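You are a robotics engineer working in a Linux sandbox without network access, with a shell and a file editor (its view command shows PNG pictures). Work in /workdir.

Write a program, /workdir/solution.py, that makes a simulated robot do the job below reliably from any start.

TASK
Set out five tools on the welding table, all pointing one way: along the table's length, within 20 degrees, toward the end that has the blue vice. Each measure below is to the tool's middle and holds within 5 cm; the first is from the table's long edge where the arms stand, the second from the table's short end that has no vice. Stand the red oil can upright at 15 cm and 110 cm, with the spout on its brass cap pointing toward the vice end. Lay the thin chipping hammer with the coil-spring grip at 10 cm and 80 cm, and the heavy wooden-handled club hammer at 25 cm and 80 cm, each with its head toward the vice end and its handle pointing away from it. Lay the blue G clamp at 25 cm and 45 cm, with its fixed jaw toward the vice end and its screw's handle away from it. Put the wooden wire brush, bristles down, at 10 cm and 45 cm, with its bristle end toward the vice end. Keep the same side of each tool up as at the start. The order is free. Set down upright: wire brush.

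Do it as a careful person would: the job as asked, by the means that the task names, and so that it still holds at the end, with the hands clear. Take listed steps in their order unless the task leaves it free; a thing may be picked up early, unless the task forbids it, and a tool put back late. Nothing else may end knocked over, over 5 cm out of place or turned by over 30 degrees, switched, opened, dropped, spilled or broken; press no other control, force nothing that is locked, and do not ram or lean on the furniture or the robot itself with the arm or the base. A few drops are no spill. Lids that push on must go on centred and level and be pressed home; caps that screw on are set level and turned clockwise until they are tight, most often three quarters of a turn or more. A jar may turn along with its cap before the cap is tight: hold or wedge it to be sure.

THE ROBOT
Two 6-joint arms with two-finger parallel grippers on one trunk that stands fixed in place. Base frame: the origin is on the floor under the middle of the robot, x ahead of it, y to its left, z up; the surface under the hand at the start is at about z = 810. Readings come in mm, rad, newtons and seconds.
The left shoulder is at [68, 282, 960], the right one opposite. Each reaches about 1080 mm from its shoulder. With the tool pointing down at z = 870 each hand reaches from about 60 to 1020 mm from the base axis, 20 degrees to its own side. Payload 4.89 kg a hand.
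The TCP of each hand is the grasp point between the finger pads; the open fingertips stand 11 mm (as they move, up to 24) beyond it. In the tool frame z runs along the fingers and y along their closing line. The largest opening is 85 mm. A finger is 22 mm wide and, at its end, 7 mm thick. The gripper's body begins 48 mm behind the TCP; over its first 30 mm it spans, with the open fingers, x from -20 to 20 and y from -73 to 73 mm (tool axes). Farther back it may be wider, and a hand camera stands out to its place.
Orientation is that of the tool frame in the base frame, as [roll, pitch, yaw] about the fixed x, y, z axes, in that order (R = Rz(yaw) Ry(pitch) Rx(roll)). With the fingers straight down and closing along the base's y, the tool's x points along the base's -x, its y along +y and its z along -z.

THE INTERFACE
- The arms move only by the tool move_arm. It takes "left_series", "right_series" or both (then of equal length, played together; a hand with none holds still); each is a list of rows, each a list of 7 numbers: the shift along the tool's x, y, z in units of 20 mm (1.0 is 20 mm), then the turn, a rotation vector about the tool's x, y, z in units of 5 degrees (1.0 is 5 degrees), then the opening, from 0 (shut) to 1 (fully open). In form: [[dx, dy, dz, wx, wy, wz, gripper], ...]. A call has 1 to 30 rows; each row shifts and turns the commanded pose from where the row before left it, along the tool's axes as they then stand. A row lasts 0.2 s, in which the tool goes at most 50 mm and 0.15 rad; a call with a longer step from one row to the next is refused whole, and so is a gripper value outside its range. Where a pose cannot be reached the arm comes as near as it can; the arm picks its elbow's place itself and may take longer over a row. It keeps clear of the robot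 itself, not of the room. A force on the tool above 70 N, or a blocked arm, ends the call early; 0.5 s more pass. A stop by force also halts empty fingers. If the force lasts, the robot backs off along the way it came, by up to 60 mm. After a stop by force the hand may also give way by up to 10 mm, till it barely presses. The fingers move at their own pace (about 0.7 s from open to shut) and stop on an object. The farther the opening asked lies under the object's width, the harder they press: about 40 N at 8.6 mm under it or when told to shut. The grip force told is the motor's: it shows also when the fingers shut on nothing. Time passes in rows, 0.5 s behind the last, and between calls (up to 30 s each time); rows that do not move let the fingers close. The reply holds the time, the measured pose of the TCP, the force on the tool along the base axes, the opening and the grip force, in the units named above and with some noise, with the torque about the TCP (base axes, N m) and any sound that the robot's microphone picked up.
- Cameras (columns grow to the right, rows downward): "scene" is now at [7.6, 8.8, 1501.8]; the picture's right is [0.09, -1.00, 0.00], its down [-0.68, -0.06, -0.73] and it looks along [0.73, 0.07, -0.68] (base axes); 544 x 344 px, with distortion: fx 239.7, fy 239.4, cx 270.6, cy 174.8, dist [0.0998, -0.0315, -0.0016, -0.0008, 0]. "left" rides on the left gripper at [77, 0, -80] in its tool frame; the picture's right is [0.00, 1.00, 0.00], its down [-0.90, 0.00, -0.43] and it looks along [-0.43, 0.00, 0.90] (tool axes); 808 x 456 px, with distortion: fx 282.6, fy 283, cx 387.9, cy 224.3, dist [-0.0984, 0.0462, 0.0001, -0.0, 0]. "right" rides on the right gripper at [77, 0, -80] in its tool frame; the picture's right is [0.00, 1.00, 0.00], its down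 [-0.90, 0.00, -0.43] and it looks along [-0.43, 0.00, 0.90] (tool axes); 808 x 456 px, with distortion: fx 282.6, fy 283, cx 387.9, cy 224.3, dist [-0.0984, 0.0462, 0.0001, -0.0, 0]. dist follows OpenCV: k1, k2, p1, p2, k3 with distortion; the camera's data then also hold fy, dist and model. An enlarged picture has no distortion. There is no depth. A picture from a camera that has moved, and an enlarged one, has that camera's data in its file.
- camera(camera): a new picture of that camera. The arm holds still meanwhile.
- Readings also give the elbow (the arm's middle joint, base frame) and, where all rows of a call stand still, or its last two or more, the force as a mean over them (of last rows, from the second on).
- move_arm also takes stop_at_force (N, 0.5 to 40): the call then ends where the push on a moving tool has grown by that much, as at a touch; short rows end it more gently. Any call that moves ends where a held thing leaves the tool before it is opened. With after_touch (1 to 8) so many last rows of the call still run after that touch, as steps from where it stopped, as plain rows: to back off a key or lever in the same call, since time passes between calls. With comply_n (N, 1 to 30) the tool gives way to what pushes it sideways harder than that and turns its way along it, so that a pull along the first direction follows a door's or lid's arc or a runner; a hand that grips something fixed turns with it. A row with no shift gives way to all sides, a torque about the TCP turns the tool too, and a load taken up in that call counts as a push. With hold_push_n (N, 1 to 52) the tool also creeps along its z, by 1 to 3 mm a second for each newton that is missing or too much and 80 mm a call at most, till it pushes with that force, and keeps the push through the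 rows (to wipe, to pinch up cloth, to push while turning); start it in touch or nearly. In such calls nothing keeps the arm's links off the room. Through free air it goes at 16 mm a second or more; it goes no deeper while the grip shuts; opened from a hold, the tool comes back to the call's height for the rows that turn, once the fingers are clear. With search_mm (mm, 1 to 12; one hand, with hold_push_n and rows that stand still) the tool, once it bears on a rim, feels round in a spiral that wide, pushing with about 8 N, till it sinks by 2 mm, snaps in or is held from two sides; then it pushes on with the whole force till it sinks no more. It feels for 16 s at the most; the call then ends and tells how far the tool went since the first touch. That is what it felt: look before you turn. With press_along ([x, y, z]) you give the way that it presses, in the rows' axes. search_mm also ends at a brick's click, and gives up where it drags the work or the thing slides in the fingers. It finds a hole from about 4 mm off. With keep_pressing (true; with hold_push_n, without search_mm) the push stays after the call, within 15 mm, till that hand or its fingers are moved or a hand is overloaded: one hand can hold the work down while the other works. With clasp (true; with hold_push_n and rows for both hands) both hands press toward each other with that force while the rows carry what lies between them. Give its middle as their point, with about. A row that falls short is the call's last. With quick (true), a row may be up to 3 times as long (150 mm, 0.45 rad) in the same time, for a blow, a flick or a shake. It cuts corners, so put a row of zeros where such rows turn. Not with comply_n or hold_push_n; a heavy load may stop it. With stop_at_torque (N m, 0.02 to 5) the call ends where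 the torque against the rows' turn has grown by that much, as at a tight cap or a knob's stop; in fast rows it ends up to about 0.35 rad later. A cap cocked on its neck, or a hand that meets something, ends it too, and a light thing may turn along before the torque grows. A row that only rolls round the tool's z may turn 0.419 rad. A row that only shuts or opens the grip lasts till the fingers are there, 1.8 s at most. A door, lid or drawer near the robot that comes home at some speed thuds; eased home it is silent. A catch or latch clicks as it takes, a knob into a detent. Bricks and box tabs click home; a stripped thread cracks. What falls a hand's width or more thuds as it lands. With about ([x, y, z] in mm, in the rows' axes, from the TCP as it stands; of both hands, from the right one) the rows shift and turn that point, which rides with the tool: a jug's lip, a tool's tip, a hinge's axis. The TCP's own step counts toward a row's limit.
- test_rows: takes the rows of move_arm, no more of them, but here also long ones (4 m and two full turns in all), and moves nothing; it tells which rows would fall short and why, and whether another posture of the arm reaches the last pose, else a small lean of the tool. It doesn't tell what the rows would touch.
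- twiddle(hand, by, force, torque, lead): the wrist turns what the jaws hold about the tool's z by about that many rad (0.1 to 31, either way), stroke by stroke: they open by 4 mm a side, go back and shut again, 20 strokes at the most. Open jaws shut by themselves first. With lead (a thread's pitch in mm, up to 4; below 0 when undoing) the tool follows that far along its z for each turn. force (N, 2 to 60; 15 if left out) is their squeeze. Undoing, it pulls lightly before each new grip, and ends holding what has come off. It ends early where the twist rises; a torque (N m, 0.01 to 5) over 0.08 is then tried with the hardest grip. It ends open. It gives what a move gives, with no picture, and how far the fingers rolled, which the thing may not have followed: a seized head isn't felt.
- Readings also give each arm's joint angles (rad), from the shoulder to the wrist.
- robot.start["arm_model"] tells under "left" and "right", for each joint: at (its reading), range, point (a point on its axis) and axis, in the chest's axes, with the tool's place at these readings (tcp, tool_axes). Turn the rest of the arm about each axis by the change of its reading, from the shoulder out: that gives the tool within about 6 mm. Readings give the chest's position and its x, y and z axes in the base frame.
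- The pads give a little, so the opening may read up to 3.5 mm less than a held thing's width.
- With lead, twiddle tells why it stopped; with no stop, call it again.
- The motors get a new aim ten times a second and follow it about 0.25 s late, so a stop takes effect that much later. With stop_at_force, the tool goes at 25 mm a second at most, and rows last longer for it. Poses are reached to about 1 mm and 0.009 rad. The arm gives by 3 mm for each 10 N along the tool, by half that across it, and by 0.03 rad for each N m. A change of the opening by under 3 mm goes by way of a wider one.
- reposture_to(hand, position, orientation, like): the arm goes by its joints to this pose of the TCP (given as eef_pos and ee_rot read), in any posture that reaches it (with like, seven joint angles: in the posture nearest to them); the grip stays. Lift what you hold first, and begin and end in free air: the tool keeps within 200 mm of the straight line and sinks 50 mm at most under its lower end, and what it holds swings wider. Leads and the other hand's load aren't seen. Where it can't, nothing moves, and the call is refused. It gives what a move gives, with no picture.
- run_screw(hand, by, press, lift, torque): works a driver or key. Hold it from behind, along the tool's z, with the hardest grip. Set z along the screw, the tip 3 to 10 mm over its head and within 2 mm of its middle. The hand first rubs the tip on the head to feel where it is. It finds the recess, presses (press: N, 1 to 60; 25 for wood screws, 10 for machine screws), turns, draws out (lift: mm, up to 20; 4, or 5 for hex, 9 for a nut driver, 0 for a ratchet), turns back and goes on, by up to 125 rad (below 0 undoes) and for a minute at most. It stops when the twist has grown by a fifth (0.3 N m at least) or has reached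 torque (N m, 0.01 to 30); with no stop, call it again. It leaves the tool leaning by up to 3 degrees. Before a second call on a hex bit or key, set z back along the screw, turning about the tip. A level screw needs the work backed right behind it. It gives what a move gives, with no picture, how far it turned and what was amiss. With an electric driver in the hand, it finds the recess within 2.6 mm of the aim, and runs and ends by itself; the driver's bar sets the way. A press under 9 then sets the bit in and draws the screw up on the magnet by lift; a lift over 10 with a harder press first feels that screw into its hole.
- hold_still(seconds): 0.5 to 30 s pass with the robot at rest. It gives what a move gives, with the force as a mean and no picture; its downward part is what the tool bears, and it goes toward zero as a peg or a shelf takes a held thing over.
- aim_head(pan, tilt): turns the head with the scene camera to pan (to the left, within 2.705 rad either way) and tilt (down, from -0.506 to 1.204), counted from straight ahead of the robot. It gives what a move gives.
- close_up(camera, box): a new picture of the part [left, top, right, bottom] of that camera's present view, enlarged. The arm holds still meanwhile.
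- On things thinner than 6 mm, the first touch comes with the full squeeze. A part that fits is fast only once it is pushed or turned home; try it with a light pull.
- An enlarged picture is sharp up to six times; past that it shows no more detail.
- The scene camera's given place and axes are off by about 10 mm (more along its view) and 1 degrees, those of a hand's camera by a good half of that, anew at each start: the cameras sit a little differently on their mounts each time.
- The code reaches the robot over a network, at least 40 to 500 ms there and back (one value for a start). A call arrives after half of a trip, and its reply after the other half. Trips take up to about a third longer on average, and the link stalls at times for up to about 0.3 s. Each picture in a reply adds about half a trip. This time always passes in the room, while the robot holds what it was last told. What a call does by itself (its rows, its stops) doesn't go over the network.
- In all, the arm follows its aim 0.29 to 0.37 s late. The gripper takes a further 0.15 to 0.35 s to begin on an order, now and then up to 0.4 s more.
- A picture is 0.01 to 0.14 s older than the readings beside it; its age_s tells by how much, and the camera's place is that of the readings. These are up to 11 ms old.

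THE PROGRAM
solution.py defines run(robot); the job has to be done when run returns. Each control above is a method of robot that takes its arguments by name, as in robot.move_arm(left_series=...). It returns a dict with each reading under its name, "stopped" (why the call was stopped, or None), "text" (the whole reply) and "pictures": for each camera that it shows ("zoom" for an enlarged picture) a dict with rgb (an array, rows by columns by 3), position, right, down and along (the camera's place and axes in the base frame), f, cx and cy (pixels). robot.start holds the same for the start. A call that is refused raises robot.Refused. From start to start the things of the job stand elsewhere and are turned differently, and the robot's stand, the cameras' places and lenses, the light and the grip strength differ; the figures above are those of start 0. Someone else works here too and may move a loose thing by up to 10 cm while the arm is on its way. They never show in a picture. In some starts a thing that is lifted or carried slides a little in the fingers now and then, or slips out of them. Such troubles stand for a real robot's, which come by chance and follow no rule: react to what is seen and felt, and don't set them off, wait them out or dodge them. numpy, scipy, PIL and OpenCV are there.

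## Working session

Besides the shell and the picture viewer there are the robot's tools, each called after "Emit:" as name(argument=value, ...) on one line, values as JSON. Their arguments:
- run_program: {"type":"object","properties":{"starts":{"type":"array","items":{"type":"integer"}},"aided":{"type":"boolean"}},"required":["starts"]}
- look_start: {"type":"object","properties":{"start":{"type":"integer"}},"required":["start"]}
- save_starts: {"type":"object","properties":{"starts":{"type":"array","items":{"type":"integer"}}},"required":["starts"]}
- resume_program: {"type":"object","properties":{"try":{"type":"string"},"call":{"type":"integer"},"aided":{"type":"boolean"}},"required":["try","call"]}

Start 0 reads:
time: 0.0
left_eef_pos: [582.4, 314.5, 1075.7]
left_ee_rot: [3.141, 0.0, 3.141]
left_ft_force: [0.5, 0.5, -0.2]
left_wrist_torque: [0.05, -0.03, 0.0]
left_opening: 85.1
left_grasp_force: 0.1
left_joint angles: [-0.056, 0.068, 0.0, 1.672, 1.742, 1.571, -0.056]
left_elbow: [90.3, 414.9, 1384.7]
right_eef_pos: [539.8, -149.9, 1104.1]
right_ee_rot: [3.14, 0.0, -3.142]
right_ft_force: [0.0, -0.7, -0.1]
right_wrist_torque: [-0.02, 0.0, -0.01]
right_opening: 85.2
right_grasp_force: 0.0
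right_joint angles: [0.267, 0.103, 0.0, 1.562, 1.667, 1.569, 0.267]
right_elbow: [101.7, -402.5, 1384.7]
chest position: [0.0, 0.0, 960.0]
chest axes: [[1.0, -0.0002, 0.0], [0.0002, 1.0, 0.0], [0.0, 0.0, 1.0]]
head pan, tilt: [0.094, 0.749]
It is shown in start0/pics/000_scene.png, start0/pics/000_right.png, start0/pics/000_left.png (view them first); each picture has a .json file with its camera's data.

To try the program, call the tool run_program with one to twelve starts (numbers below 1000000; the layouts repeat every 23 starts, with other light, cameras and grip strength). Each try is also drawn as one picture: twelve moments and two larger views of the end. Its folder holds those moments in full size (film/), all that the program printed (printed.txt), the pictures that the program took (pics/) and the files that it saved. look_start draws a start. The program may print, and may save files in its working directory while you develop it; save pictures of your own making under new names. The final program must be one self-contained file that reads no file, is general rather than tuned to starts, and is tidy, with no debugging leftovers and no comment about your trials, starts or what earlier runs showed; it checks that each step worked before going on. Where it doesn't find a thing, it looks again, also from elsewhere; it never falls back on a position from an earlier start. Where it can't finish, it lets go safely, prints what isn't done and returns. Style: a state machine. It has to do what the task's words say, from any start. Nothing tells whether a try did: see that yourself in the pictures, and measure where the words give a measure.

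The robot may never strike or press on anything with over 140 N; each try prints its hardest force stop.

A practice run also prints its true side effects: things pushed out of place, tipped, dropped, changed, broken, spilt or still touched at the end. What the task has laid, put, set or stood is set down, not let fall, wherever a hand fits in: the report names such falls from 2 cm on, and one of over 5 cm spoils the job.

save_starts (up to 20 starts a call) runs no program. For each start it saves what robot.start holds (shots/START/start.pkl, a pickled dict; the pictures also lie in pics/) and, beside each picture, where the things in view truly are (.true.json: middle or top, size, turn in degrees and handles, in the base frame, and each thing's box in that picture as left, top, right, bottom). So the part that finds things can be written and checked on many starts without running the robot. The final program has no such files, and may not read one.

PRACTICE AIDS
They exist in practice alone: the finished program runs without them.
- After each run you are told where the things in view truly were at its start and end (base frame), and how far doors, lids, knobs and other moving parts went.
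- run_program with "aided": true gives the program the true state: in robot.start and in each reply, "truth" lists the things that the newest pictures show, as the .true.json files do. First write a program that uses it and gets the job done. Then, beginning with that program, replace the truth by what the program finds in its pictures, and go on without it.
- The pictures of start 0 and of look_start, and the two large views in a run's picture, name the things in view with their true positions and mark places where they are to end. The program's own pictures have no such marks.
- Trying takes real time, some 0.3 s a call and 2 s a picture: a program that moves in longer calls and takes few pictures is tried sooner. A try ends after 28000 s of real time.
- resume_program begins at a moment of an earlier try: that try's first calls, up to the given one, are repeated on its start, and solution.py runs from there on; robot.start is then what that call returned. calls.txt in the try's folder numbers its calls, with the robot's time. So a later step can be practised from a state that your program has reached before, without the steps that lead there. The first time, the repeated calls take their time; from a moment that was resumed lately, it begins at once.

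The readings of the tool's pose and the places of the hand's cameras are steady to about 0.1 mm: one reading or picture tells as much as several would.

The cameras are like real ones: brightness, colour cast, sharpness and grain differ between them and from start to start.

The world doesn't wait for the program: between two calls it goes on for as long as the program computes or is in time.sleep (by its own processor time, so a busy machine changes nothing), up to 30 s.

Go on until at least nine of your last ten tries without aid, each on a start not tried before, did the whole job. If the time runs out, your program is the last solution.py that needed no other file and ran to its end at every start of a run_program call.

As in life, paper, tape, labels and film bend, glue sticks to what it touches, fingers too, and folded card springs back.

```bash
cd /workdir; ls -laR . | head -50; cat start0/pics/*.json; nproc; free -g; python3 -V; pip list 2>/dev/null
```

```text
.:
total 16
drwxr-xr-x  4 agent agent 4096 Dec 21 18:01 .
drwxr-xr-x 22 root  root  4096 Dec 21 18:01 ..
drwxr-xr-x  2 agent agent 4096 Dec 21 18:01 pics
drwxr-xr-x  3 agent agent 4096 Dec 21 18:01 start0

./pics:
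total 8
drwxr-xr-x 2 agent agent 4096 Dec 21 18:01 .
drwxr-xr-x 4 agent agent 4096 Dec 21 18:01 ..

./start0:
total 12
drwxr-xr-x 3 agent agent 4096 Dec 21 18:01 .
drwxr-xr-x 4 agent agent 4096 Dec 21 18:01 ..
drwxr-xr-x 2 agent agent 4096 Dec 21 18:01 pics

./start0/pics:
total 1176
drwxr-xr-x 2 agent agent   4096 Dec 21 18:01 .
drwxr-xr-x 3 agent agent   4096 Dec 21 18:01 ..
-rw-r--r-- 1 agent agent    267 Jan  1  1970 000_left.json
-rw-r--r-- 1 agent agent 449042 Jan  1  1970 000_left.png
-rw-r--r-- 1 agent agent    272 Jan  1  1970 000_right.json
-rw-r--r-- 1 agent agent 462009 Jan  1  1970 000_right.png
-rw-r--r-- 1 agent agent    272 Jan  1  1970 000_scene.json
-rw-r--r-- 1 agent agent 269612 Jan  1  1970 000_scene.png
{"position": [506.3, 314.1, 1156.0], "right": [0.0005, 1.0, -0.0021], "down": [0.903, 0.0004, 0.4297], "along": [0.4297, -0.0022, -0.903], "f": 282.6, "cx": 387.9, "cy": 224.3, "fy": 283.0, "dist": [-0.0984, 0.0462, 0.0001, -0.0, 0], "model": "radial", "age_s": 0.05}{"position": [462.5, -150.1, 1184.1], "right": [0.0011, 1.0, -0.0005], "down": [0.9027, -0.0009, 0.4303], "along": [0.4303, -0.0008, -0.9027], "f": 282.6, "cx": 387.9, "cy": 224.3, "fy": 283.0, "dist": [-0.0984, 0.0462, 0.0001, -0.0, 0], "model": "radial", "age_s": 0.049}{"position": [7.6, 8.8, 1501.8], "right": [0.0935, -0.9956, 0.0], "down": [-0.6782, -0.0637, -0.7321], "along": [0.7289, 0.0684, -0.6812], "f": 239.7, "cx": 270.6, "cy": 174.8, "fy": 239.4, "dist": [0.0998, -0.0315, -0.0016, -0.0008, 0], "model": "radial", "age_s": 0.047}2
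               total        used        free      shared  buff/cache   available
Mem:               3           0           3           0           0           3
Swap:              0           0           0
Python 3.13.15
```

View /workdir/start0/pics/000_scene.png

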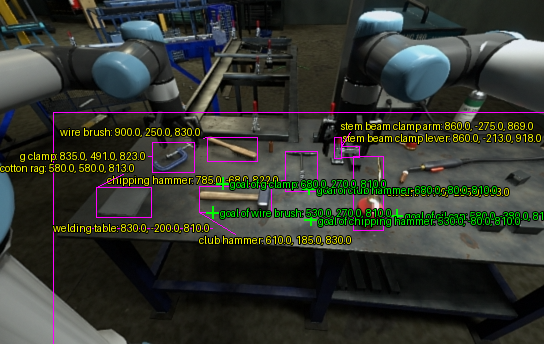

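View /workdir/start0/pics/000_right.png

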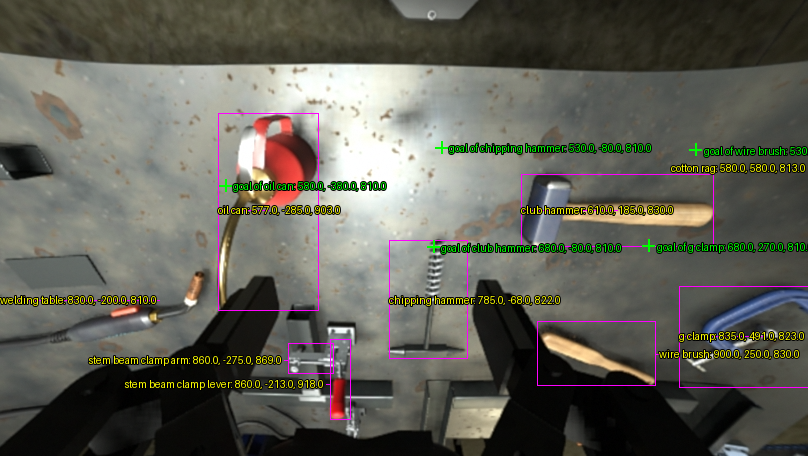

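View /workdir/start0/pics/000_left.png

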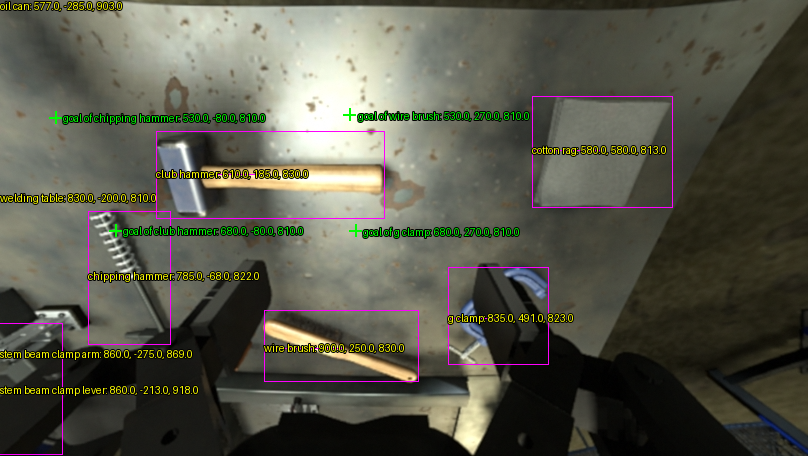

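Emit:
save_starts(starts=[0,1,2,3,4,5,6,7,8,9,10,11,12,13,14,15,16,17,18,19])

```text
shots/0: start.pkl, pics/000_scene.true.json, pics/000_right.true.json, pics/000_left.true.json
shots/1: start.pkl, pics/000_scene.true.json, pics/000_right.true.json, pics/000_left.true.json
shots/2: start.pkl, pics/000_scene.true.json, pics/000_right.true.json, pics/000_left.true.json
shots/3: start.pkl, pics/000_scene.true.json, pics/000_right.true.json, pics/000_left.true.json
shots/4: start.pkl, pics/000_scene.true.json, pics/000_right.true.json, pics/000_left.true.json
shots/5: start.pkl, pics/000_scene.true.json, pics/000_right.true.json, pics/000_left.true.json
shots/6: start.pkl, pics/000_scene.true.json, pics/000_right.true.json, pics/000_left.true.json
shots/7: start.pkl, pics/000_scene.true.json, pics/000_right.true.json, pics/000_left.true.json
shots/8: start.pkl, pics/000_scene.true.json, pics/000_right.true.json, pics/000_left.true.json
shots/9: start.pkl, pics/000_scene.true.json, pics/000_right.true.json, pics/000_left.true.json
shots/10: start.pkl, pics/000_scene.true.json, pics/000_right.true.json, pics/000_left.true.json
shots/11: start.pkl, pics/000_scene.true.json, pics/000_right.true.json, pics/000_left.true.json
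shots/12: start.pkl, pics/000_scene.true.json, pics/000_right.true.json, pics/000_left.true.json
shots/13: start.pkl, pics/000_scene.true.json, pics/000_right.true.json, pics/000_left.true.json
shots/14: start.pkl, pics/000_scene.true.json, pics/000_right.true.json, pics/000_left.true.json
shots/15: start.pkl, pics/000_scene.true.json, pics/000_right.true.json, pics/000_left.true.json
shots/16: start.pkl, pics/000_scene.true.json, pics/000_right.true.json, pics/000_left.true.json
shots/17: start.pkl, pics/000_scene.true.json, pics/000_right.true.json, pics/000_left.true.json
shots/18: start.pkl, pics/000_scene.true.json, pics/000_right.true.json, pics/000_left.true.json
shots/19: start.pkl, pics/000_scene.true.json, pics/000_right.true.json, pics/000_left.true.json
```

```bash
cd /workdir; python3 -c "
import numpy, scipy, cv2, PIL; print(numpy.__version__, scipy.__version__, cv2.__version__, PIL.__version__)
import importlib.metadata as m
print([ (d.metadata['Name'], d.version) for d in m.distributions()])"; which gcc g++ cc; lscpu | head -20
```

```text
2.3.5 1.16.1 4.12.0 12.3.0
[('opencv-python-headless', '4.12.0.88'), ('PyOpenGL', '3.1.10'), ('scipy', '1.16.1'), ('pillow', '12.3.0'), ('fsspec', '2024.12.0'), ('numpy', '2.3.5'), ('absl-py', '2.2.2'), ('glfw', '2.10.0'), ('mujoco', '3.10.0'), ('etils', '1.12.0'), ('typing_extensions', '4.15.0'), ('importlib_resources', '6.4.4'), ('zipp', '3.21.0')]which: no gcc in (/usr/local/sbin:/usr/local/bin:/usr/sbin:/usr/bin:/sbin:/bin)
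which: no g++ in (/usr/local/sbin:/usr/local/bin:/usr/sbin:/usr/bin:/sbin:/bin)
which: no cc in (/usr/local/sbin:/usr/local/bin:/usr/sbin:/usr/bin:/sbin:/bin)
bash: lscpu: command not found
```

```bash
cd /workdir; ls -R shots/0; cat shots/0/pics/000_scene.true.json; echo; python3 -c "
import pickle
d=pickle.load(open('shots/0/start.pkl','rb'))
for k,v in d.items():
    if k=='pictures':
        for c,p in v.items(): print(c,{a:(b if a!='rgb' else b.shape) for a,b in p.items()})
    else: print(k,':',v)
"
```

```text
shots/0:
pics
start.pkl

shots/0/pics:
000_left.json
000_left.png
000_left.true.json
000_right.json
000_right.png
000_right.true.json
000_scene.json
000_scene.png
000_scene.true.json
{"time_s": 0.0, "things": [{"name": "oil can", "centre": [577.0, -285.0, 903.0], "size": [186.0, 78.0, 186.0], "yaw": 169.0, "tilt": 0, "foot_top_z": [810.0, 996.0], "handles": [[487.0, -269.0, 870.0]], "box": [353, 156, 383, 230]}, {"name": "welding table", "top": [830.0, -200.0, 810.0], "size": [1760.0, 740.0], "yaw": -90.0, "box": [53, 112, 555, 349]}, {"name": "chipping hammer", "centre": [785.0, -68.0, 822.0], "size": [249.0, 145.0, 25.0], "yaw": 0.0, "tilt": 1, "foot_top_z": [806.0, 838.0], "box": [285, 151, 317, 191]}, {"name": "club hammer", "centre": [610.0, 185.0, 830.0], "size": [260.0, 95.0, 40.0], "yaw": -91.0, "tilt": 0, "foot_top_z": [810.0, 850.0], "handles": [[611.0, 243.0, 826.0]], "box": [199, 186, 271, 212]}, {"name": "g clamp", "centre": [835.0, 491.0, 823.0], "size": [194.0, 99.0, 27.0], "yaw": 145.0, "tilt": 0, "foot_top_z": [810.0, 837.0], "handles": [[793.0, 474.0, 820.0]], "box": [152, 142, 194, 172]}, {"name": "wire brush", "centre": [900.0, 250.0, 830.0], "size": [266.0, 30.0, 40.0], "yaw": -115.0, "tilt": 0, "foot_top_z": [810.0, 850.0], "handles":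 [[932.0, 319.0, 843.0]], "box": [207, 137, 257, 161]}, {"name": "cotton rag", "centre": [580.0, 580.0, 813.0], "corners": [[644.0, 516.0, 811.0], [646.0, 645.0, 812.0], [516.0, 645.0, 811.0], [514.0, 514.0, 811.0]], "top_z": 827.0, "box": [96, 187, 151, 217]}, {"name": "stem beam clamp lever", "centre": [860.0, -213.0, 918.0], "handles": [[860.0, -212.0, 942.0]], "moves": "turns", "axis": [-1.0, 0.0, 0.0], "pivot": [860.0, -216.0, 846.0], "now": 0.0, "shut_open": [0.0, 60.0], "box": [334, 137, 341, 158]}, {"name": "stem beam clamp arm", "centre": [860.0, -275.0, 869.0], "moves": "turns", "axis": [-1.0, 0.0, 0.0], "pivot": [860.0, -238.0, 872.0], "now": 0.0, "shut_open": [-2.0, 82.0], "box": [341, 146, 359, 157]}]}
stopped : None
text : time: 0.0
left_eef_pos: [582.4, 314.5, 1075.7]
left_ee_rot: [3.141, 0.0, 3.141]
left_ft_force: [0.5, 0.5, -0.2]
left_wrist_torque: [0.05, -0.03, 0.0]
left_opening: 85.1
left_grasp_force: 0.1
left_joint angles: [-0.056, 0.068, 0.0, 1.672, 1.742, 1.571, -0.056]
left_elbow: [90.3, 414.9, 1384.7]
right_eef_pos: [539.8, -149.9, 1104.1]
right_ee_rot: [3.14, 0.0, -3.142]
right_ft_force: [0.0, -0.7, -0.1]
right_wrist_torque: [-0.02, 0.0, -0.01]
right_opening: 85.2
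right_grasp_force: 0.0
right_joint angles: [0.267, 0.103, 0.0, 1.562, 1.667, 1.569, 0.267]
right_elbow: [101.7, -402.5, 1384.7]
chest position: [0.0, 0.0, 960.0]
chest axes: [[1.0, -0.0002, 0.0], [0.0002, 1.0, 0.0], [0.0, 0.0, 1.0]]
head pan, tilt: [0.094, 0.749]
time : 0.0
left_eef_pos : [582.4, 314.5, 1075.7]
left_ee_rot : [3.141, 0.0, 3.141]
left_ft_force : [0.5, 0.5, -0.2]
left_wrist_torque : [0.05, -0.03, 0.0]
left_opening : 85.1
left_grasp_force : 0.1
left_joint angles : [-0.056, 0.068, 0.0, 1.672, 1.742, 1.571, -0.056]
left_elbow : [90.3, 414.9, 1384.7]
right_eef_pos : [539.8, -149.9, 1104.1]
right_ee_rot : [3.14, 0.0, -3.142]
right_ft_force : [0.0, -0.7, -0.1]
right_wrist_torque : [-0.02, 0.0, -0.01]
right_opening : 85.2
right_grasp_force : 0.0
right_joint angles : [0.267, 0.103, 0.0, 1.562, 1.667, 1.569, 0.267]
right_elbow : [101.7, -402.5, 1384.7]
chest position : [0.0, 0.0, 960.0]
chest axes : [[1.0, -0.0002, 0.0], [0.0002, 1.0, 0.0], [0.0, 0.0, 1.0]]
head pan, tilt : [0.094, 0.749]
scene {'position': array([   7.6,    8.8, 1501.8]), 'right': array([ 0.0935, -0.9956,  0.    ]), 'down': array([-0.6782, -0.0637, -0.7321]), 'along': array([ 0.7289,  0.0684, -0.6812]), 'f': 239.7, 'cx': 270.6, 'cy': 174.8, 'fy': 239.4, 'dist': array([ 0.0998, -0.0315, -0.0016, -0.0008,  0.    ]), 'model': 'radial', 'age_s': 0.047, 'rgb': (344, 544, 3)}
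right {'position': array([ 462.5, -150.1, 1184.1]), 'right': array([ 1.1e-03,  1.0e+00, -5.0e-04]), 'down': array([ 9.027e-01, -9.000e-04,  4.303e-01]), 'along': array([ 4.303e-01, -8.000e-04, -9.027e-01]), 'f': 282.6, 'cx': 387.9, 'cy': 224.3, 'fy': 283.0, 'dist': array([-0.0984,  0.0462,  0.0001, -0.    ,  0.    ]), 'model': 'radial', 'age_s': 0.049, 'rgb': (456, 808, 3)}
left {'position': array([ 506.3,  314.1, 1156. ]), 'right': array([ 5.0e-04,  1.0e+00, -2.1e-03]), 'down': array([9.030e-01, 4.000e-04, 4.297e-01]), 'along': array([ 0.4297, -0.0022, -0.903 ]), 'f': 282.6, 'cx': 387.9, 'cy': 224.3, 'fy': 283.0, 'dist': array([-0.0984,  0.0462,  0.0001, -0.    ,  0.    ]), 'model': 'radial', 'age_s': 0.05, 'rgb': (456, 808, 3)}
arm_model : {'left': {'at': [-0.0555, 0.06877, 0.0, 1.67203, 1.74114, 1.57045, -0.05533], 'range': [[-2.96706, 2.96706], [-1.65806, 1.95477], [0.0, 0.0], [0.03491, 2.86234], [-1.15192, 4.76475], [-2.96706, 2.96706], [-3.05433, 3.05433]], 'point': [[60.0, 420.0, 0.0], [67.7, 282.2, 0.0], [67.7, 282.2, 0.0], [89.6, 414.6, 424.0], [475.3, 436.0, 357.7], [482.4, 309.2, 357.7], [582.2, 314.7, 257.7]], 'axis': [[0.0, 0.0, -1.0], [-0.0554, 0.9985, 0.0], [0.0, 0.0, 0.0], [-0.0554, 0.9985, 0.0], [0.0554, -0.9985, 0.0], [0.9985, 0.0554, 0.0003], [-0.0003, 0.0003, 1.0]], 'slides': [False, False, False, False, False, False, False], 'tcp': [582.3, 314.7, 115.6], 'tool_axes': [[-1.0, -0.0001, -0.0003], [-0.0001, 1.0, -0.0003], [0.0003, -0.0003, -1.0]]}, 'right': {'at': [0.26651, 0.1028, 0.0, 1.56207, 1.66609, 1.56975, 0.26704], 'range': [[-2.96706, 2.96706], [-1.65806, 1.95477], [0.0, 0.0], [0.03491, 2.86234], [-1.15192, 4.76475], [-2.96706, 2.96706], [-3.05433, 3.05433]], 'point': [[60.0, -420.0, 0.0], [23.7, -286.9, 0.0], [23.7, -286.9, 0.0], [100.3, -401.8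, 422.8], [476.7, -299.0, 385.9], [443.3, -176.5, 385.9], [539.9, -150.0, 286.0]], 'axis': [[0.0, 0.0, 1.0], [-0.2633, 0.9647, 0.0], [0.0, 0.0, 0.0], [-0.2633, 0.9647, 0.0], [0.2633, -0.9647, 0.0], [-0.9647, -0.2633, -0.0011], [0.0008, 0.0012, -1.0]], 'slides': [False, False, False, False, False, False, False], 'tcp': [540.0, -149.8, 144.0], 'tool_axes': [[-1.0, 0.0006, -0.0008], [0.0006, 1.0, 0.0012], [0.0008, 0.0012, -1.0]]}}
```

```bash
cd /workdir; mkdir -p dev; cat > dev/dump.py <<'E'
import json,pickle,sys,glob,os
for s in sorted(int(os.path.basename(p)) for p in glob.glob('shots/*')):
    T={}
    for c in ['scene','left','right']:
        for t in json.load(open(f'shots/{s}/pics/000_{c}.true.json'))['things']:
            T[t['name']]=t
    d=pickle.load(open(f'shots/{s}/start.pkl','rb'))
    print('==',s,d['left_eef_pos'],d['right_eef_pos'],d['head pan, tilt'],d['chest position'], d['left_ee_rot'], round(d['pictures']['left']['f']), round(d['pictures']['scene']['f']))
    for n in sorted(T):
        t=T[n]
        if 'stem' in n and 'arm' in n: continue
        print('   ',n,t.get('centre',t.get('top')),t.get('size'),t.get('yaw'),t.get('tilt'),t.get('handles'))
E
python3 dev/dump.py
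python3 -c "
import cv2,numpy as np
for k in range(2):
    ims=[cv2.imread(f'shots/{s}/pics/000_scene.png') for s in range(k*9,k*9+9)]
    cv2.imwrite(f'dev/m{k}.png',np.vstack([np.hstack(ims[i*3:i*3+3]) for i in range(3)]))
"
```

```text
== 0 [582.4, 314.5, 1075.7] [539.8, -149.9, 1104.1] [0.094, 0.749] [0.0, 0.0, 960.0] [3.141, 0.0, 3.141] 283 240
    chipping hammer [785.0, -68.0, 822.0] [249.0, 145.0, 25.0] 0.0 1 None
    club hammer [610.0, 185.0, 830.0] [260.0, 95.0, 40.0] -91.0 0 [[611.0, 243.0, 826.0]]
    cotton rag [580.0, 580.0, 813.0] None None None None
    g clamp [835.0, 491.0, 823.0] [194.0, 99.0, 27.0] 145.0 0 [[793.0, 474.0, 820.0]]
    oil can [577.0, -285.0, 903.0] [186.0, 78.0, 186.0] 169.0 0 [[487.0, -269.0, 870.0]]
    stem beam clamp lever [860.0, -213.0, 918.0] None None None [[860.0, -212.0, 942.0]]
    welding table [830.0, -200.0, 810.0] [1760.0, 740.0] -90.0 None None
    wire brush [900.0, 250.0, 830.0] [266.0, 30.0, 40.0] -115.0 0 [[932.0, 319.0, 843.0]]
== 1 [603.0, 433.2, 1078.1] [540.1, -149.3, 1108.2] [0.244, 0.941] [0.2, -0.4, 960.1] [3.142, 0.0, -3.141] 283 212
    chipping hammer [745.0, -59.0, 822.0] [249.0, 145.0, 25.0] -159.0 1 None
    clamped stem beam [849.0, -240.0, 830.0] [200.0, 40.0, 40.0] 0.0 0 None
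    club hammer [660.0, 130.0, 830.0] [260.0, 95.0, 40.0] 0.0 0 [[601.0, 130.0, 826.0]]
    cotton rag [530.0, 630.0, 813.0] None None None None
    g clamp [792.0, 678.0, 823.0] [194.0, 99.0, 27.0] -172.0 0 [[773.0, 636.0, 820.0]]
    oil can [778.0, -323.0, 903.0] [186.0, 78.0, 186.0] -6.0 0 [[868.0, -333.0, 870.0]]
    spattered gas nozzle [702.0, -412.0, 827.0] [20.0, 20.0, 53.0] -120.0 90 None
    stem beam clamp lever [810.0, -163.0, 918.0] None None None [[810.0, -162.0, 942.0]]
    welding table [780.0, -150.0, 810.0] [1760.0, 740.0] -90.0 None None
    wire brush [850.0, 300.0, 830.0] [266.0, 30.0, 40.0] -115.0 0 [[882.0, 369.0, 843.0]]
== 2 [496.2, 260.6, 1104.0] [533.7, -170.8, 1039.1] [-0.023, 0.846] [-0.1, 0.0, 960.1] [-3.142, 0.0, -3.141] 283 216
    chipping hammer [701.0, -147.0, 822.0] [249.0, 145.0, 25.0] 161.0 1 None
    club hammer [635.0, 91.0, 830.0] [260.0, 95.0, 40.0] -24.0 0 [[582.0, 115.0, 826.0]]
    cotton rag [580.0, 530.0, 813.0] None None None None
    g clamp [840.0, 462.0, 823.0] [194.0, 99.0, 27.0] 150.0 0 [[800.0, 441.0, 820.0]]
    oil can [650.0, -360.0, 903.0] [186.0, 78.0, 186.0] -147.0 0 [[574.0, -410.0, 870.0]]
    stem beam clamp lever [860.0, -263.0, 918.0] None None None [[860.0, -262.0, 942.0]]
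    welding table [830.0, -250.0, 810.0] [1760.0, 740.0] -90.0 None None
    wire brush [859.0, 207.0, 830.0] [266.0, 30.0, 40.0] -74.0 0 [[838.0, 280.0, 843.0]]
== 3 [532.3, 263.6, 1143.6] [535.1, -166.8, 1093.3] [0.147, 0.899] [0.1, 0.0, 960.0] [3.141, 0.0, -3.141] 283 252
    chipping hammer [792.0, -92.0, 822.0] [249.0, 145.0, 25.0] 171.0 1 None
    clamped stem beam [849.0, -240.0, 830.0] [200.0, 40.0, 40.0] 0.0 0 None
    club hammer [648.0, 173.0, 830.0] [260.0, 95.0, 40.0] -81.0 0 [[639.0, 231.0, 826.0]]
    g clamp [506.0, 441.0, 823.0] [194.0, 99.0, 27.0] 157.0 0 [[469.0, 415.0, 820.0]]
    oil can [509.0, -224.0, 903.0] [186.0, 78.0, 186.0] -145.0 0 [[434.0, -276.0, 870.0]]
    spattered gas nozzle [702.0, -412.0, 827.0] [20.0, 20.0, 53.0] -120.0 90 None
    stem beam clamp lever [810.0, -163.0, 918.0] None None None [[810.0, -162.0, 942.0]]
    welding table [780.0, -150.0, 810.0] [1760.0, 740.0] -90.0 None None
    wire brush [873.0, 437.0, 830.0] [266.0, 30.0, 40.0] -103.0 0 [[891.0, 511.0, 843.0]]
== 4 [643.3, 417.8, 1069.1] [547.0, -122.7, 1056.8] [0.15, 0.805] [-0.1, 0.1, 959.9] [-3.141, 0.0, -3.141] 283 236
    chipping hammer [761.0, -65.0, 822.0] [249.0, 145.0, 25.0] 153.0 1 None
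    clamped stem beam [849.0, -240.0, 830.0] [200.0, 40.0, 40.0] 0.0 0 None
    club hammer [660.0, 130.0, 830.0] [260.0, 95.0, 40.0] 0.0 0 [[601.0, 130.0, 826.0]]
    cotton rag [530.0, 630.0, 813.0] None None None None
    g clamp [543.0, 467.0, 823.0] [194.0, 99.0, 27.0] -8.0 0 [[573.0, 501.0, 820.0]]
    oil can [700.0, -330.0, 903.0] [186.0, 78.0, 186.0] 30.0 0 [[779.0, -285.0, 870.0]]
    spare gas nozzle [870.0, 120.0, 836.0] [20.0, 20.0, 53.0] -90.0 0 None
    spattered gas nozzle [702.0, -412.0, 827.0] [20.0, 20.0, 53.0] -120.0 90 None
    square end beam [970.0, 283.0, 830.0] [481.0, 40.0, 40.0] -90.0 0 None
    square end beam clamp arm [985.0, 210.0, 869.0] None None None None
    stem beam clamp lever [810.0, -163.0, 918.0] None None None [[810.0, -162.0, 942.0]]
    welding table [780.0, -150.0, 810.0] [1760.0, 740.0] -90.0 None None
    wire brush [850.0, 300.0, 830.0] [266.0, 30.0, 40.0] -115.0 0 [[882.0, 369.0, 843.0]]
== 5 [496.8, 259.4, 1132.4] [526.7, -191.6, 1103.9] [0.239, 0.785] [-0.2, -0.1, 960.0] [3.141, 0.0, 3.141] 283 273
    chipping hammer [685.0, -68.0, 822.0] [249.0, 145.0, 25.0] 0.0 1 None
    clamped stem beam [799.0, -290.0, 830.0] [200.0, 40.0, 40.0] 0.0 0 None
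    club hammer [575.0, 114.0, 830.0] [260.0, 95.0, 40.0] 11.0 0 [[517.0, 103.0, 826.0]]
    g clamp [487.0, 404.0, 823.0] [194.0, 99.0, 27.0] -152.0 0 [[483.0, 359.0, 820.0]]
    oil can [569.0, -207.0, 903.0] [186.0, 78.0, 186.0] -170.0 0 [[479.0, -222.0, 870.0]]
    spattered gas nozzle [652.0, -462.0, 827.0] [20.0, 20.0, 53.0] -120.0 90 None
    stem beam clamp lever [760.0, -213.0, 918.0] None None None [[760.0, -212.0, 942.0]]
    welding table [730.0, -200.0, 810.0] [1760.0, 740.0] -90.0 None None
    wire brush [800.0, 250.0, 830.0] [266.0, 30.0, 40.0] -115.0 0 [[832.0, 319.0, 843.0]]
== 6 [592.8, 413.5, 1119.2] [560.4, -204.6, 1115.7] [0.297, 0.761] [-0.0, 0.1, 959.9] [-3.142, 0.0, 3.141] 283 216
    chipping hammer [625.0, -76.0, 822.0] [249.0, 145.0, 25.0] 34.0 1 None
    clamped stem beam [799.0, -240.0, 830.0] [200.0, 40.0, 40.0] 0.0 0 None
    club hammer [615.0, 231.0, 830.0] [260.0, 95.0, 40.0] -62.0 0 [[587.0, 283.0, 826.0]]
    cotton rag [480.0, 630.0, 813.0] None None None None
    g clamp [600.0, 460.0, 823.0] [194.0, 99.0, 27.0] 175.0 0 [[573.0, 424.0, 820.0]]
    oil can [668.0, -329.0, 903.0] [186.0, 78.0, 186.0] 175.0 0 [[577.0, -321.0, 870.0]]
    spattered gas nozzle [652.0, -412.0, 827.0] [20.0, 20.0, 53.0] -120.0 90 None
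    stem beam clamp lever [760.0, -163.0, 918.0] None None None [[760.0, -162.0, 942.0]]
    welding table [730.0, -150.0, 810.0] [1760.0, 740.0] -90.0 None None
    wire brush [820.0, 414.0, 830.0] [266.0, 30.0, 40.0] -105.0 0 [[840.0, 487.0, 843.0]]
== 7 [512.9, 226.2, 1133.7] [530.2, -181.6, 1088.6] [0.026, 0.88] [-0.1, -0.0, 960.1] [3.141, 0.0, -3.141] 283 206
    chipping hammer [604.0, -158.0, 822.0] [249.0, 145.0, 25.0] 19.0 1 None
    clamped stem beam [849.0, -340.0, 830.0] [200.0, 40.0, 40.0] 0.0 0 None
    club hammer [597.0, 106.0, 830.0] [260.0, 95.0, 40.0] -45.0 0 [[555.0, 147.0, 826.0]]
    cotton rag [530.0, 530.0, 813.0] None None None None
    g clamp [549.0, 384.0, 823.0] [194.0, 99.0, 27.0] -180.0 0 [[525.0, 346.0, 820.0]]
    oil can [616.0, -357.0, 903.0] [186.0, 78.0, 186.0] -165.0 0 [[528.0, -380.0, 870.0]]
    stem beam clamp lever [810.0, -263.0, 918.0] None None None [[810.0, -262.0, 942.0]]
    welding table [780.0, -250.0, 810.0] [1760.0, 740.0] -90.0 None None
    wire brush [841.0, 312.0, 830.0] [266.0, 30.0, 40.0] -60.0 0 [[803.0, 378.0, 843.0]]
== 8 [669.5, 334.1, 1057.4] [502.1, -249.6, 1096.7] [0.178, 0.885] [0.1, -0.1, 960.2] [-3.142, 0.0, -3.142] 283 243
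    chipping hammer [735.0, -118.0, 822.0] [249.0, 145.0, 25.0] 0.0 1 None
    clamped stem beam [849.0, -340.0, 830.0] [200.0, 40.0, 40.0] 0.0 0 None
    club hammer [571.0, 157.0, 830.0] [260.0, 95.0, 40.0] -13.0 0 [[514.0, 170.0, 826.0]]
    cotton rag [530.0, 530.0, 813.0] None None None None
    g clamp [614.0, 407.0, 823.0] [194.0, 99.0, 27.0] -2.0 0 [[640.0, 444.0, 820.0]]
    oil can [623.0, -333.0, 903.0] [186.0, 78.0, 186.0] 32.0 0 [[700.0, -285.0, 870.0]]
    spare gas nozzle [870.0, 20.0, 836.0] [20.0, 20.0, 53.0] -90.0 0 None
    spattered gas nozzle [702.0, -512.0, 827.0] [20.0, 20.0, 53.0] -120.0 90 None
    square end beam [970.0, 183.0, 830.0] [481.0, 40.0, 40.0] -90.0 0 None
    square end beam clamp arm [985.0, 110.0, 869.0] None None None None
    stem beam clamp lever [810.0, -263.0, 918.0] None None None [[810.0, -262.0, 942.0]]
    welding table [780.0, -250.0, 810.0] [1760.0, 740.0] -90.0 None None
    wire brush [791.0, 347.0, 830.0] [266.0, 30.0, 40.0] 85.0 0 [[785.0, 271.0, 843.0]]
== 9 [566.4, 192.9, 1065.7] [535.2, -166.7, 1083.7] [0.08, 0.731] [0.0, -0.0, 959.8] [-3.141, 0.0, 3.142] 283 240
    chipping hammer [592.0, -164.0, 822.0] [249.0, 145.0, 25.0] -166.0 1 None
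    clamped stem beam [799.0, -340.0, 830.0] [200.0, 40.0, 40.0] 0.0 0 None
    club hammer [568.0, 46.0, 830.0] [260.0, 95.0, 40.0] 170.0 0 [[626.0, 36.0, 826.0]]
    cotton rag [480.0, 530.0, 813.0] None None None None
    g clamp [693.0, 498.0, 823.0] [194.0, 99.0, 27.0] -9.0 0 [[723.0, 532.0, 820.0]]
    oil can [544.0, -356.0, 903.0] [186.0, 78.0, 186.0] -178.0 0 [[453.0, -360.0, 870.0]]
    spare gas nozzle [820.0, 20.0, 836.0] [20.0, 20.0, 53.0] -90.0 0 None
    spattered gas nozzle [652.0, -512.0, 827.0] [20.0, 20.0, 53.0] -120.0 90 None
    square end beam [920.0, 184.0, 830.0] [481.0, 40.0, 40.0] -90.0 0 None
    square end beam clamp arm [935.0, 110.0, 869.0] None None None None
    stem beam clamp lever [760.0, -263.0, 918.0] None None None [[760.0, -262.0, 942.0]]
    welding table [730.0, -250.0, 810.0] [1760.0, 740.0] -90.0 None None
    wire brush [853.0, 253.0, 830.0] [266.0, 30.0, 40.0] 85.0 0 [[846.0, 177.0, 843.0]]
== 10 [622.5, 246.5, 1078.9] [536.4, -162.0, 1039.9] [0.143, 0.822] [0.1, -0.1, 960.0] [3.141, 0.0, 3.142] 283 236
    chipping hammer [770.0, -114.0, 822.0] [249.0, 145.0, 25.0] -170.0 1 None
    clamped stem beam [899.0, -290.0, 830.0] [200.0, 40.0, 40.0] 0.0 0 None
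    club hammer [665.0, 146.0, 830.0] [260.0, 95.0, 40.0] -13.0 0 [[608.0, 159.0, 826.0]]
    cotton rag [580.0, 580.0, 813.0] None None None None
    g clamp [874.0, 533.0, 823.0] [194.0, 99.0, 27.0] 40.0 0 [[868.0, 578.0, 820.0]]
    oil can [750.0, -380.0, 903.0] [186.0, 78.0, 186.0] 30.0 0 [[829.0, -335.0, 870.0]]
    spare gas nozzle [920.0, 70.0, 836.0] [20.0, 20.0, 53.0] -90.0 0 None
    spattered gas nozzle [752.0, -462.0, 827.0] [20.0, 20.0, 53.0] -120.0 90 None
    stem beam clamp lever [860.0, -213.0, 918.0] None None None [[860.0, -212.0, 942.0]]
    welding table [830.0, -200.0, 810.0] [1760.0, 740.0] -90.0 None None
    wire brush [937.0, 252.0, 830.0] [266.0, 30.0, 40.0] 92.0 0 [[940.0, 176.0, 843.0]]
== 11 [643.0, 436.9, 1065.5] [549.0, -111.3, 1092.7] [0.157, 0.78] [-0.2, 0.0, 959.9] [3.141, 0.0, 3.141] 283 201
    chipping hammer [720.0, -125.0, 822.0] [249.0, 145.0, 25.0] -1.0 1 None
    club hammer [628.0, 172.0, 830.0] [260.0, 95.0, 40.0] -36.0 0 [[581.0, 206.0, 826.0]]
    cotton rag [580.0, 580.0, 813.0] None None None None
    g clamp [603.0, 411.0, 823.0] [194.0, 99.0, 27.0] -152.0 0 [[600.0, 365.0, 820.0]]
    oil can [665.0, -350.0, 903.0] [186.0, 78.0, 186.0] -154.0 0 [[583.0, -391.0, 870.0]]
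    stem beam clamp lever [860.0, -213.0, 918.0] None None None [[860.0, -212.0, 942.0]]
    welding table [830.0, -200.0, 810.0] [1760.0, 740.0] -90.0 None None
    wire brush [891.0, 329.0, 830.0] [266.0, 30.0, 40.0] 104.0 0 [[910.0, 255.0, 843.0]]
== 12 [661.8, 334.8, 1082.1] [287.5, -710.0, 1050.7] [-0.065, 0.976] [-0.0, 0.0, 959.9] [3.141, 0.0, -3.141] 283 247
    chipping hammer [750.0, -145.0, 822.0] [249.0, 145.0, 25.0] 172.0 1 None
    club hammer [478.0, 56.0, 830.0] [260.0, 95.0, 40.0] -61.0 0 [[450.0, 107.0, 826.0]]
    cotton rag [480.0, 530.0, 813.0] None None None None
    g clamp [666.0, 505.0, 823.0] [194.0, 99.0, 27.0] 136.0 0 [[622.0, 495.0, 820.0]]
    oil can [415.0, -499.0, 903.0] [186.0, 78.0, 186.0] -54.0 0 [[468.0, -573.0, 870.0]]
    spare gas nozzle [820.0, 20.0, 836.0] [20.0, 20.0, 53.0] -90.0 0 None
    square end beam [920.0, 183.0, 830.0] [481.0, 40.0, 40.0] -90.0 0 None
    square end beam clamp arm [935.0, 110.0, 869.0] None None None None
    square end beam clamp lever [997.0, 110.0, 918.0] None None None [[998.0, 110.0, 942.0]]
    square offcut [450.0, -800.0, 830.0] [69.0, 40.0, 40.0] -90.0 0 None
    test plate [640.0, -750.0, 812.0] [120.0, 60.0, 4.0] -86.0 0 None
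    thick plate [450.0, -950.0, 815.0] [160.0, 110.0, 10.0] -90.0 0 None
    welding table [730.0, -250.0, 810.0] [1760.0, 740.0] -90.0 None None
    wire brush [776.0, 230.0, 830.0] [266.0, 30.0, 40.0] 79.0 0 [[762.0, 155.0, 843.0]]
== 13 [532.9, 345.5, 1079.1] [538.2, -157.2, 1076.8] [0.068, 0.965] [-0.1, 0.1, 960.1] [-3.141, 0.0, -3.142] 283 232
    chipping hammer [625.0, -73.0, 822.0] [249.0, 145.0, 25.0] 0.0 1 None
    clamped stem beam [799.0, -290.0, 830.0] [200.0, 40.0, 40.0] 0.0 0 None
    club hammer [577.0, 138.0, 830.0] [260.0, 95.0, 40.0] 31.0 0 [[527.0, 108.0, 826.0]]
    cotton rag [480.0, 580.0, 813.0] None None None None
    g clamp [757.0, 581.0, 823.0] [194.0, 99.0, 27.0] -162.0 0 [[745.0, 537.0, 820.0]]
    oil can [650.0, -380.0, 903.0] [186.0, 78.0, 186.0] 30.0 0 [[729.0, -335.0, 870.0]]
    spare gas nozzle [820.0, 70.0, 836.0] [20.0, 20.0, 53.0] -90.0 0 None
    spattered gas nozzle [652.0, -462.0, 827.0] [20.0, 20.0, 53.0] -120.0 90 None
    stem beam clamp lever [760.0, -213.0, 918.0] None None None [[760.0, -212.0, 942.0]]
    welding table [730.0, -200.0, 810.0] [1760.0, 740.0] -90.0 None None
    wire brush [747.0, 450.0, 830.0] [266.0, 30.0, 40.0] -4.0 0 [[671.0, 455.0, 843.0]]
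== 14 [564.8, 325.4, 1124.3] [534.6, -168.5, 1077.6] [0.253, 0.693] [0.3, 0.1, 960.1] [-3.142, 0.0, -3.142] 283 206
    chipping hammer [653.0, -32.0, 822.0] [249.0, 145.0, 25.0] 7.0 1 None
    clamped stem beam [849.0, -240.0, 830.0] [200.0, 40.0, 40.0] 0.0 0 None
    club hammer [632.0, 225.0, 830.0] [260.0, 95.0, 40.0] -111.0 0 [[653.0, 280.0, 826.0]]
    cotton rag [530.0, 630.0, 813.0] None None None None
    g clamp [716.0, 491.0, 823.0] [194.0, 99.0, 27.0] -157.0 0 [[709.0, 446.0, 820.0]]
    oil can [700.0, -330.0, 903.0] [186.0, 78.0, 186.0] 30.0 0 [[779.0, -285.0, 870.0]]
    spattered gas nozzle [702.0, -412.0, 827.0] [20.0, 20.0, 53.0] -120.0 90 None
    stem beam clamp lever [810.0, -163.0, 918.0] None None None [[810.0, -162.0, 942.0]]
    welding table [780.0, -150.0, 810.0] [1760.0, 740.0] -90.0 None None
    wire brush [915.0, 372.0, 830.0] [266.0, 30.0, 40.0] 87.0 0 [[911.0, 296.0, 843.0]]
== 15 [523.4, 201.1, 1122.4] [501.8, -249.5, 1120.9] [0.084, 0.621] [-0.2, 0.1, 959.9] [-3.142, 0.0, 3.141] 283 207
    chipping hammer [699.0, -149.0, 822.0] [249.0, 145.0, 25.0] 180.0 1 None
    club hammer [725.0, 77.0, 830.0] [260.0, 95.0, 40.0] -106.0 0 [[741.0, 133.0, 826.0]]
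    cotton rag [530.0, 530.0, 813.0] None None None None
    g clamp [822.0, 524.0, 823.0] [194.0, 99.0, 27.0] -44.0 0 [[866.0, 535.0, 820.0]]
    oil can [609.0, -382.0, 903.0] [186.0, 78.0, 186.0] -91.0 0 [[608.0, -473.0, 870.0]]
    spattered gas nozzle [702.0, -512.0, 827.0] [20.0, 20.0, 53.0] -120.0 90 None
    stem beam clamp lever [810.0, -263.0, 918.0] None None None [[810.0, -262.0, 942.0]]
    welding table [780.0, -250.0, 810.0] [1760.0, 740.0] -90.0 None None
    wire brush [912.0, 239.0, 830.0] [266.0, 30.0, 40.0] -94.0 0 [[917.0, 315.0, 843.0]]
== 16 [586.0, 293.3, 1041.9] [632.5, -244.0, 1070.3] [0.154, 0.757] [-0.1, 0.1, 960.2] [-3.142, 0.0, 3.141] 283 270
    chipping hammer [759.0, -83.0, 822.0] [249.0, 145.0, 25.0] 16.0 1 None
    clamped head beam [970.0, -280.0, 830.0] [300.0, 40.0, 40.0] -90.0 0 None
    clamped stem beam [849.0, -290.0, 830.0] [200.0, 40.0, 40.0] 0.0 0 None
    club hammer [487.0, 122.0, 830.0] [260.0, 95.0, 40.0] -20.0 0 [[432.0, 142.0, 825.0]]
    cotton rag [530.0, 580.0, 813.0] None None None None
    g clamp [789.0, 506.0, 823.0] [194.0, 99.0, 27.0] -48.0 0 [[834.0, 513.0, 820.0]]
    head beam clamp arm [985.0, -210.0, 869.0] None None None None
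    head beam clamp lever [1047.0, -210.0, 918.0] None None None [[1048.0, -210.0, 942.0]]
    oil can [615.0, -300.0, 903.0] [186.0, 78.0, 186.0] 7.0 0 [[705.0, -289.0, 870.0]]
    spare gas nozzle [870.0, 70.0, 836.0] [20.0, 20.0, 53.0] -90.0 0 None
    spattered gas nozzle [702.0, -462.0, 827.0] [20.0, 20.0, 53.0] -120.0 90 None
    square end beam [970.0, 233.0, 830.0] [481.0, 40.0, 40.0] -90.0 0 None
    stem beam clamp lever [810.0, -213.0, 918.0] None None None [[810.0, -212.0, 942.0]]
    welding table [780.0, -200.0, 810.0] [1760.0, 740.0] -90.0 None None
    wire brush [850.0, 250.0, 830.0] [266.0, 30.0, 40.0] -115.0 0 [[882.0, 319.0, 843.0]]
== 17 [493.4, 266.1, 1142.6] [508.5, -235.7, 1109.2] [0.129, 0.735] [0.0, 0.1, 960.0] [-3.141, 0.0, -3.142] 283 208
    chipping hammer [686.0, -101.0, 822.0] [249.0, 145.0, 25.0] -124.0 1 None
    club hammer [637.0, 236.0, 830.0] [260.0, 95.0, 40.0] -61.0 0 [[608.0, 287.0, 826.0]]
    g clamp [806.0, 561.0, 823.0] [194.0, 99.0, 27.0] 178.0 0 [[780.0, 523.0, 820.0]]
    oil can [750.0, -380.0, 903.0] [186.0, 78.0, 186.0] 30.0 0 [[829.0, -335.0, 870.0]]
    spattered gas nozzle [752.0, -462.0, 827.0] [20.0, 20.0, 53.0] -120.0 90 None
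    stem beam clamp lever [860.0, -213.0, 918.0] None None None [[860.0, -212.0, 942.0]]
    welding table [830.0, -200.0, 810.0] [1760.0, 740.0] -90.0 None None
    wire brush [840.0, 205.0, 830.0] [266.0, 30.0, 40.0] -95.0 0 [[846.0, 281.0, 843.0]]
== 18 [511.3, 229.6, 1105.7] [537.3, -159.4, 1092.5] [0.169, 0.988] [0.0, 0.0, 960.1] [3.141, 0.0, 3.142] 283 237
    chipping hammer [741.0, -96.0, 822.0] [249.0, 145.0, 25.0] -171.0 1 None
    clamped stem beam [799.0, -290.0, 830.0] [200.0, 40.0, 40.0] 0.0 0 None
    club hammer [570.0, 164.0, 830.0] [260.0, 95.0, 40.0] -49.0 0 [[532.0, 208.0, 826.0]]
    g clamp [735.0, 523.0, 823.0] [194.0, 99.0, 27.0] -130.0 0 [[749.0, 479.0, 820.0]]
    oil can [491.0, -264.0, 903.0] [186.0, 78.0, 186.0] 156.0 0 [[408.0, -227.0, 870.0]]
    spare gas nozzle [820.0, 70.0, 836.0] [20.0, 20.0, 53.0] -90.0 0 None
    spattered gas nozzle [652.0, -462.0, 827.0] [20.0, 20.0, 53.0] -120.0 90 None
    stem beam clamp lever [760.0, -213.0, 918.0] None None None [[760.0, -212.0, 942.0]]
    welding table [730.0, -200.0, 810.0] [1760.0, 740.0] -90.0 None None
    wire brush [800.0, 250.0, 830.0] [266.0, 30.0, 40.0] -115.0 0 [[832.0, 319.0, 843.0]]
== 19 [594.9, 234.6, 1050.6] [663.0, -235.6, 1065.7] [0.168, 0.644] [-0.1, -0.1, 959.8] [3.141, 0.0, 3.141] 283 271
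    chipping hammer [758.0, -123.0, 822.0] [249.0, 145.0, 25.0] 172.0 1 None
    clamped head beam [1020.0, -330.0, 830.0] [300.0, 40.0, 40.0] -90.0 0 None
    clamped stem beam [899.0, -340.0, 830.0] [200.0, 40.0, 40.0] 0.0 0 None
    club hammer [710.0, 30.0, 830.0] [260.0, 95.0, 40.0] 0.0 0 [[651.0, 30.0, 826.0]]
    cotton rag [580.0, 530.0, 813.0] None None None None
    g clamp [798.0, 572.0, 823.0] [194.0, 99.0, 27.0] 103.0 0 [[755.0, 587.0, 820.0]]
    head beam clamp arm [1035.0, -260.0, 869.0] None None None None
    oil can [662.0, -304.0, 903.0] [186.0, 78.0, 186.0] -4.0 0 [[753.0, -310.0, 870.0]]
    spare gas nozzle [920.0, 20.0, 836.0] [20.0, 20.0, 53.0] -90.0 0 None
    spattered gas nozzle [752.0, -512.0, 827.0] [20.0, 20.0, 53.0] -120.0 90 None
    stem beam clamp lever [860.0, -263.0, 918.0] None None None [[860.0, -262.0, 942.0]]
    welding table [830.0, -250.0, 810.0] [1760.0, 740.0] -90.0 None None
    wire brush [823.0, 251.0, 830.0] [266.0, 30.0, 40.0] -93.0 0 [[828.0, 327.0, 843.0]]
```

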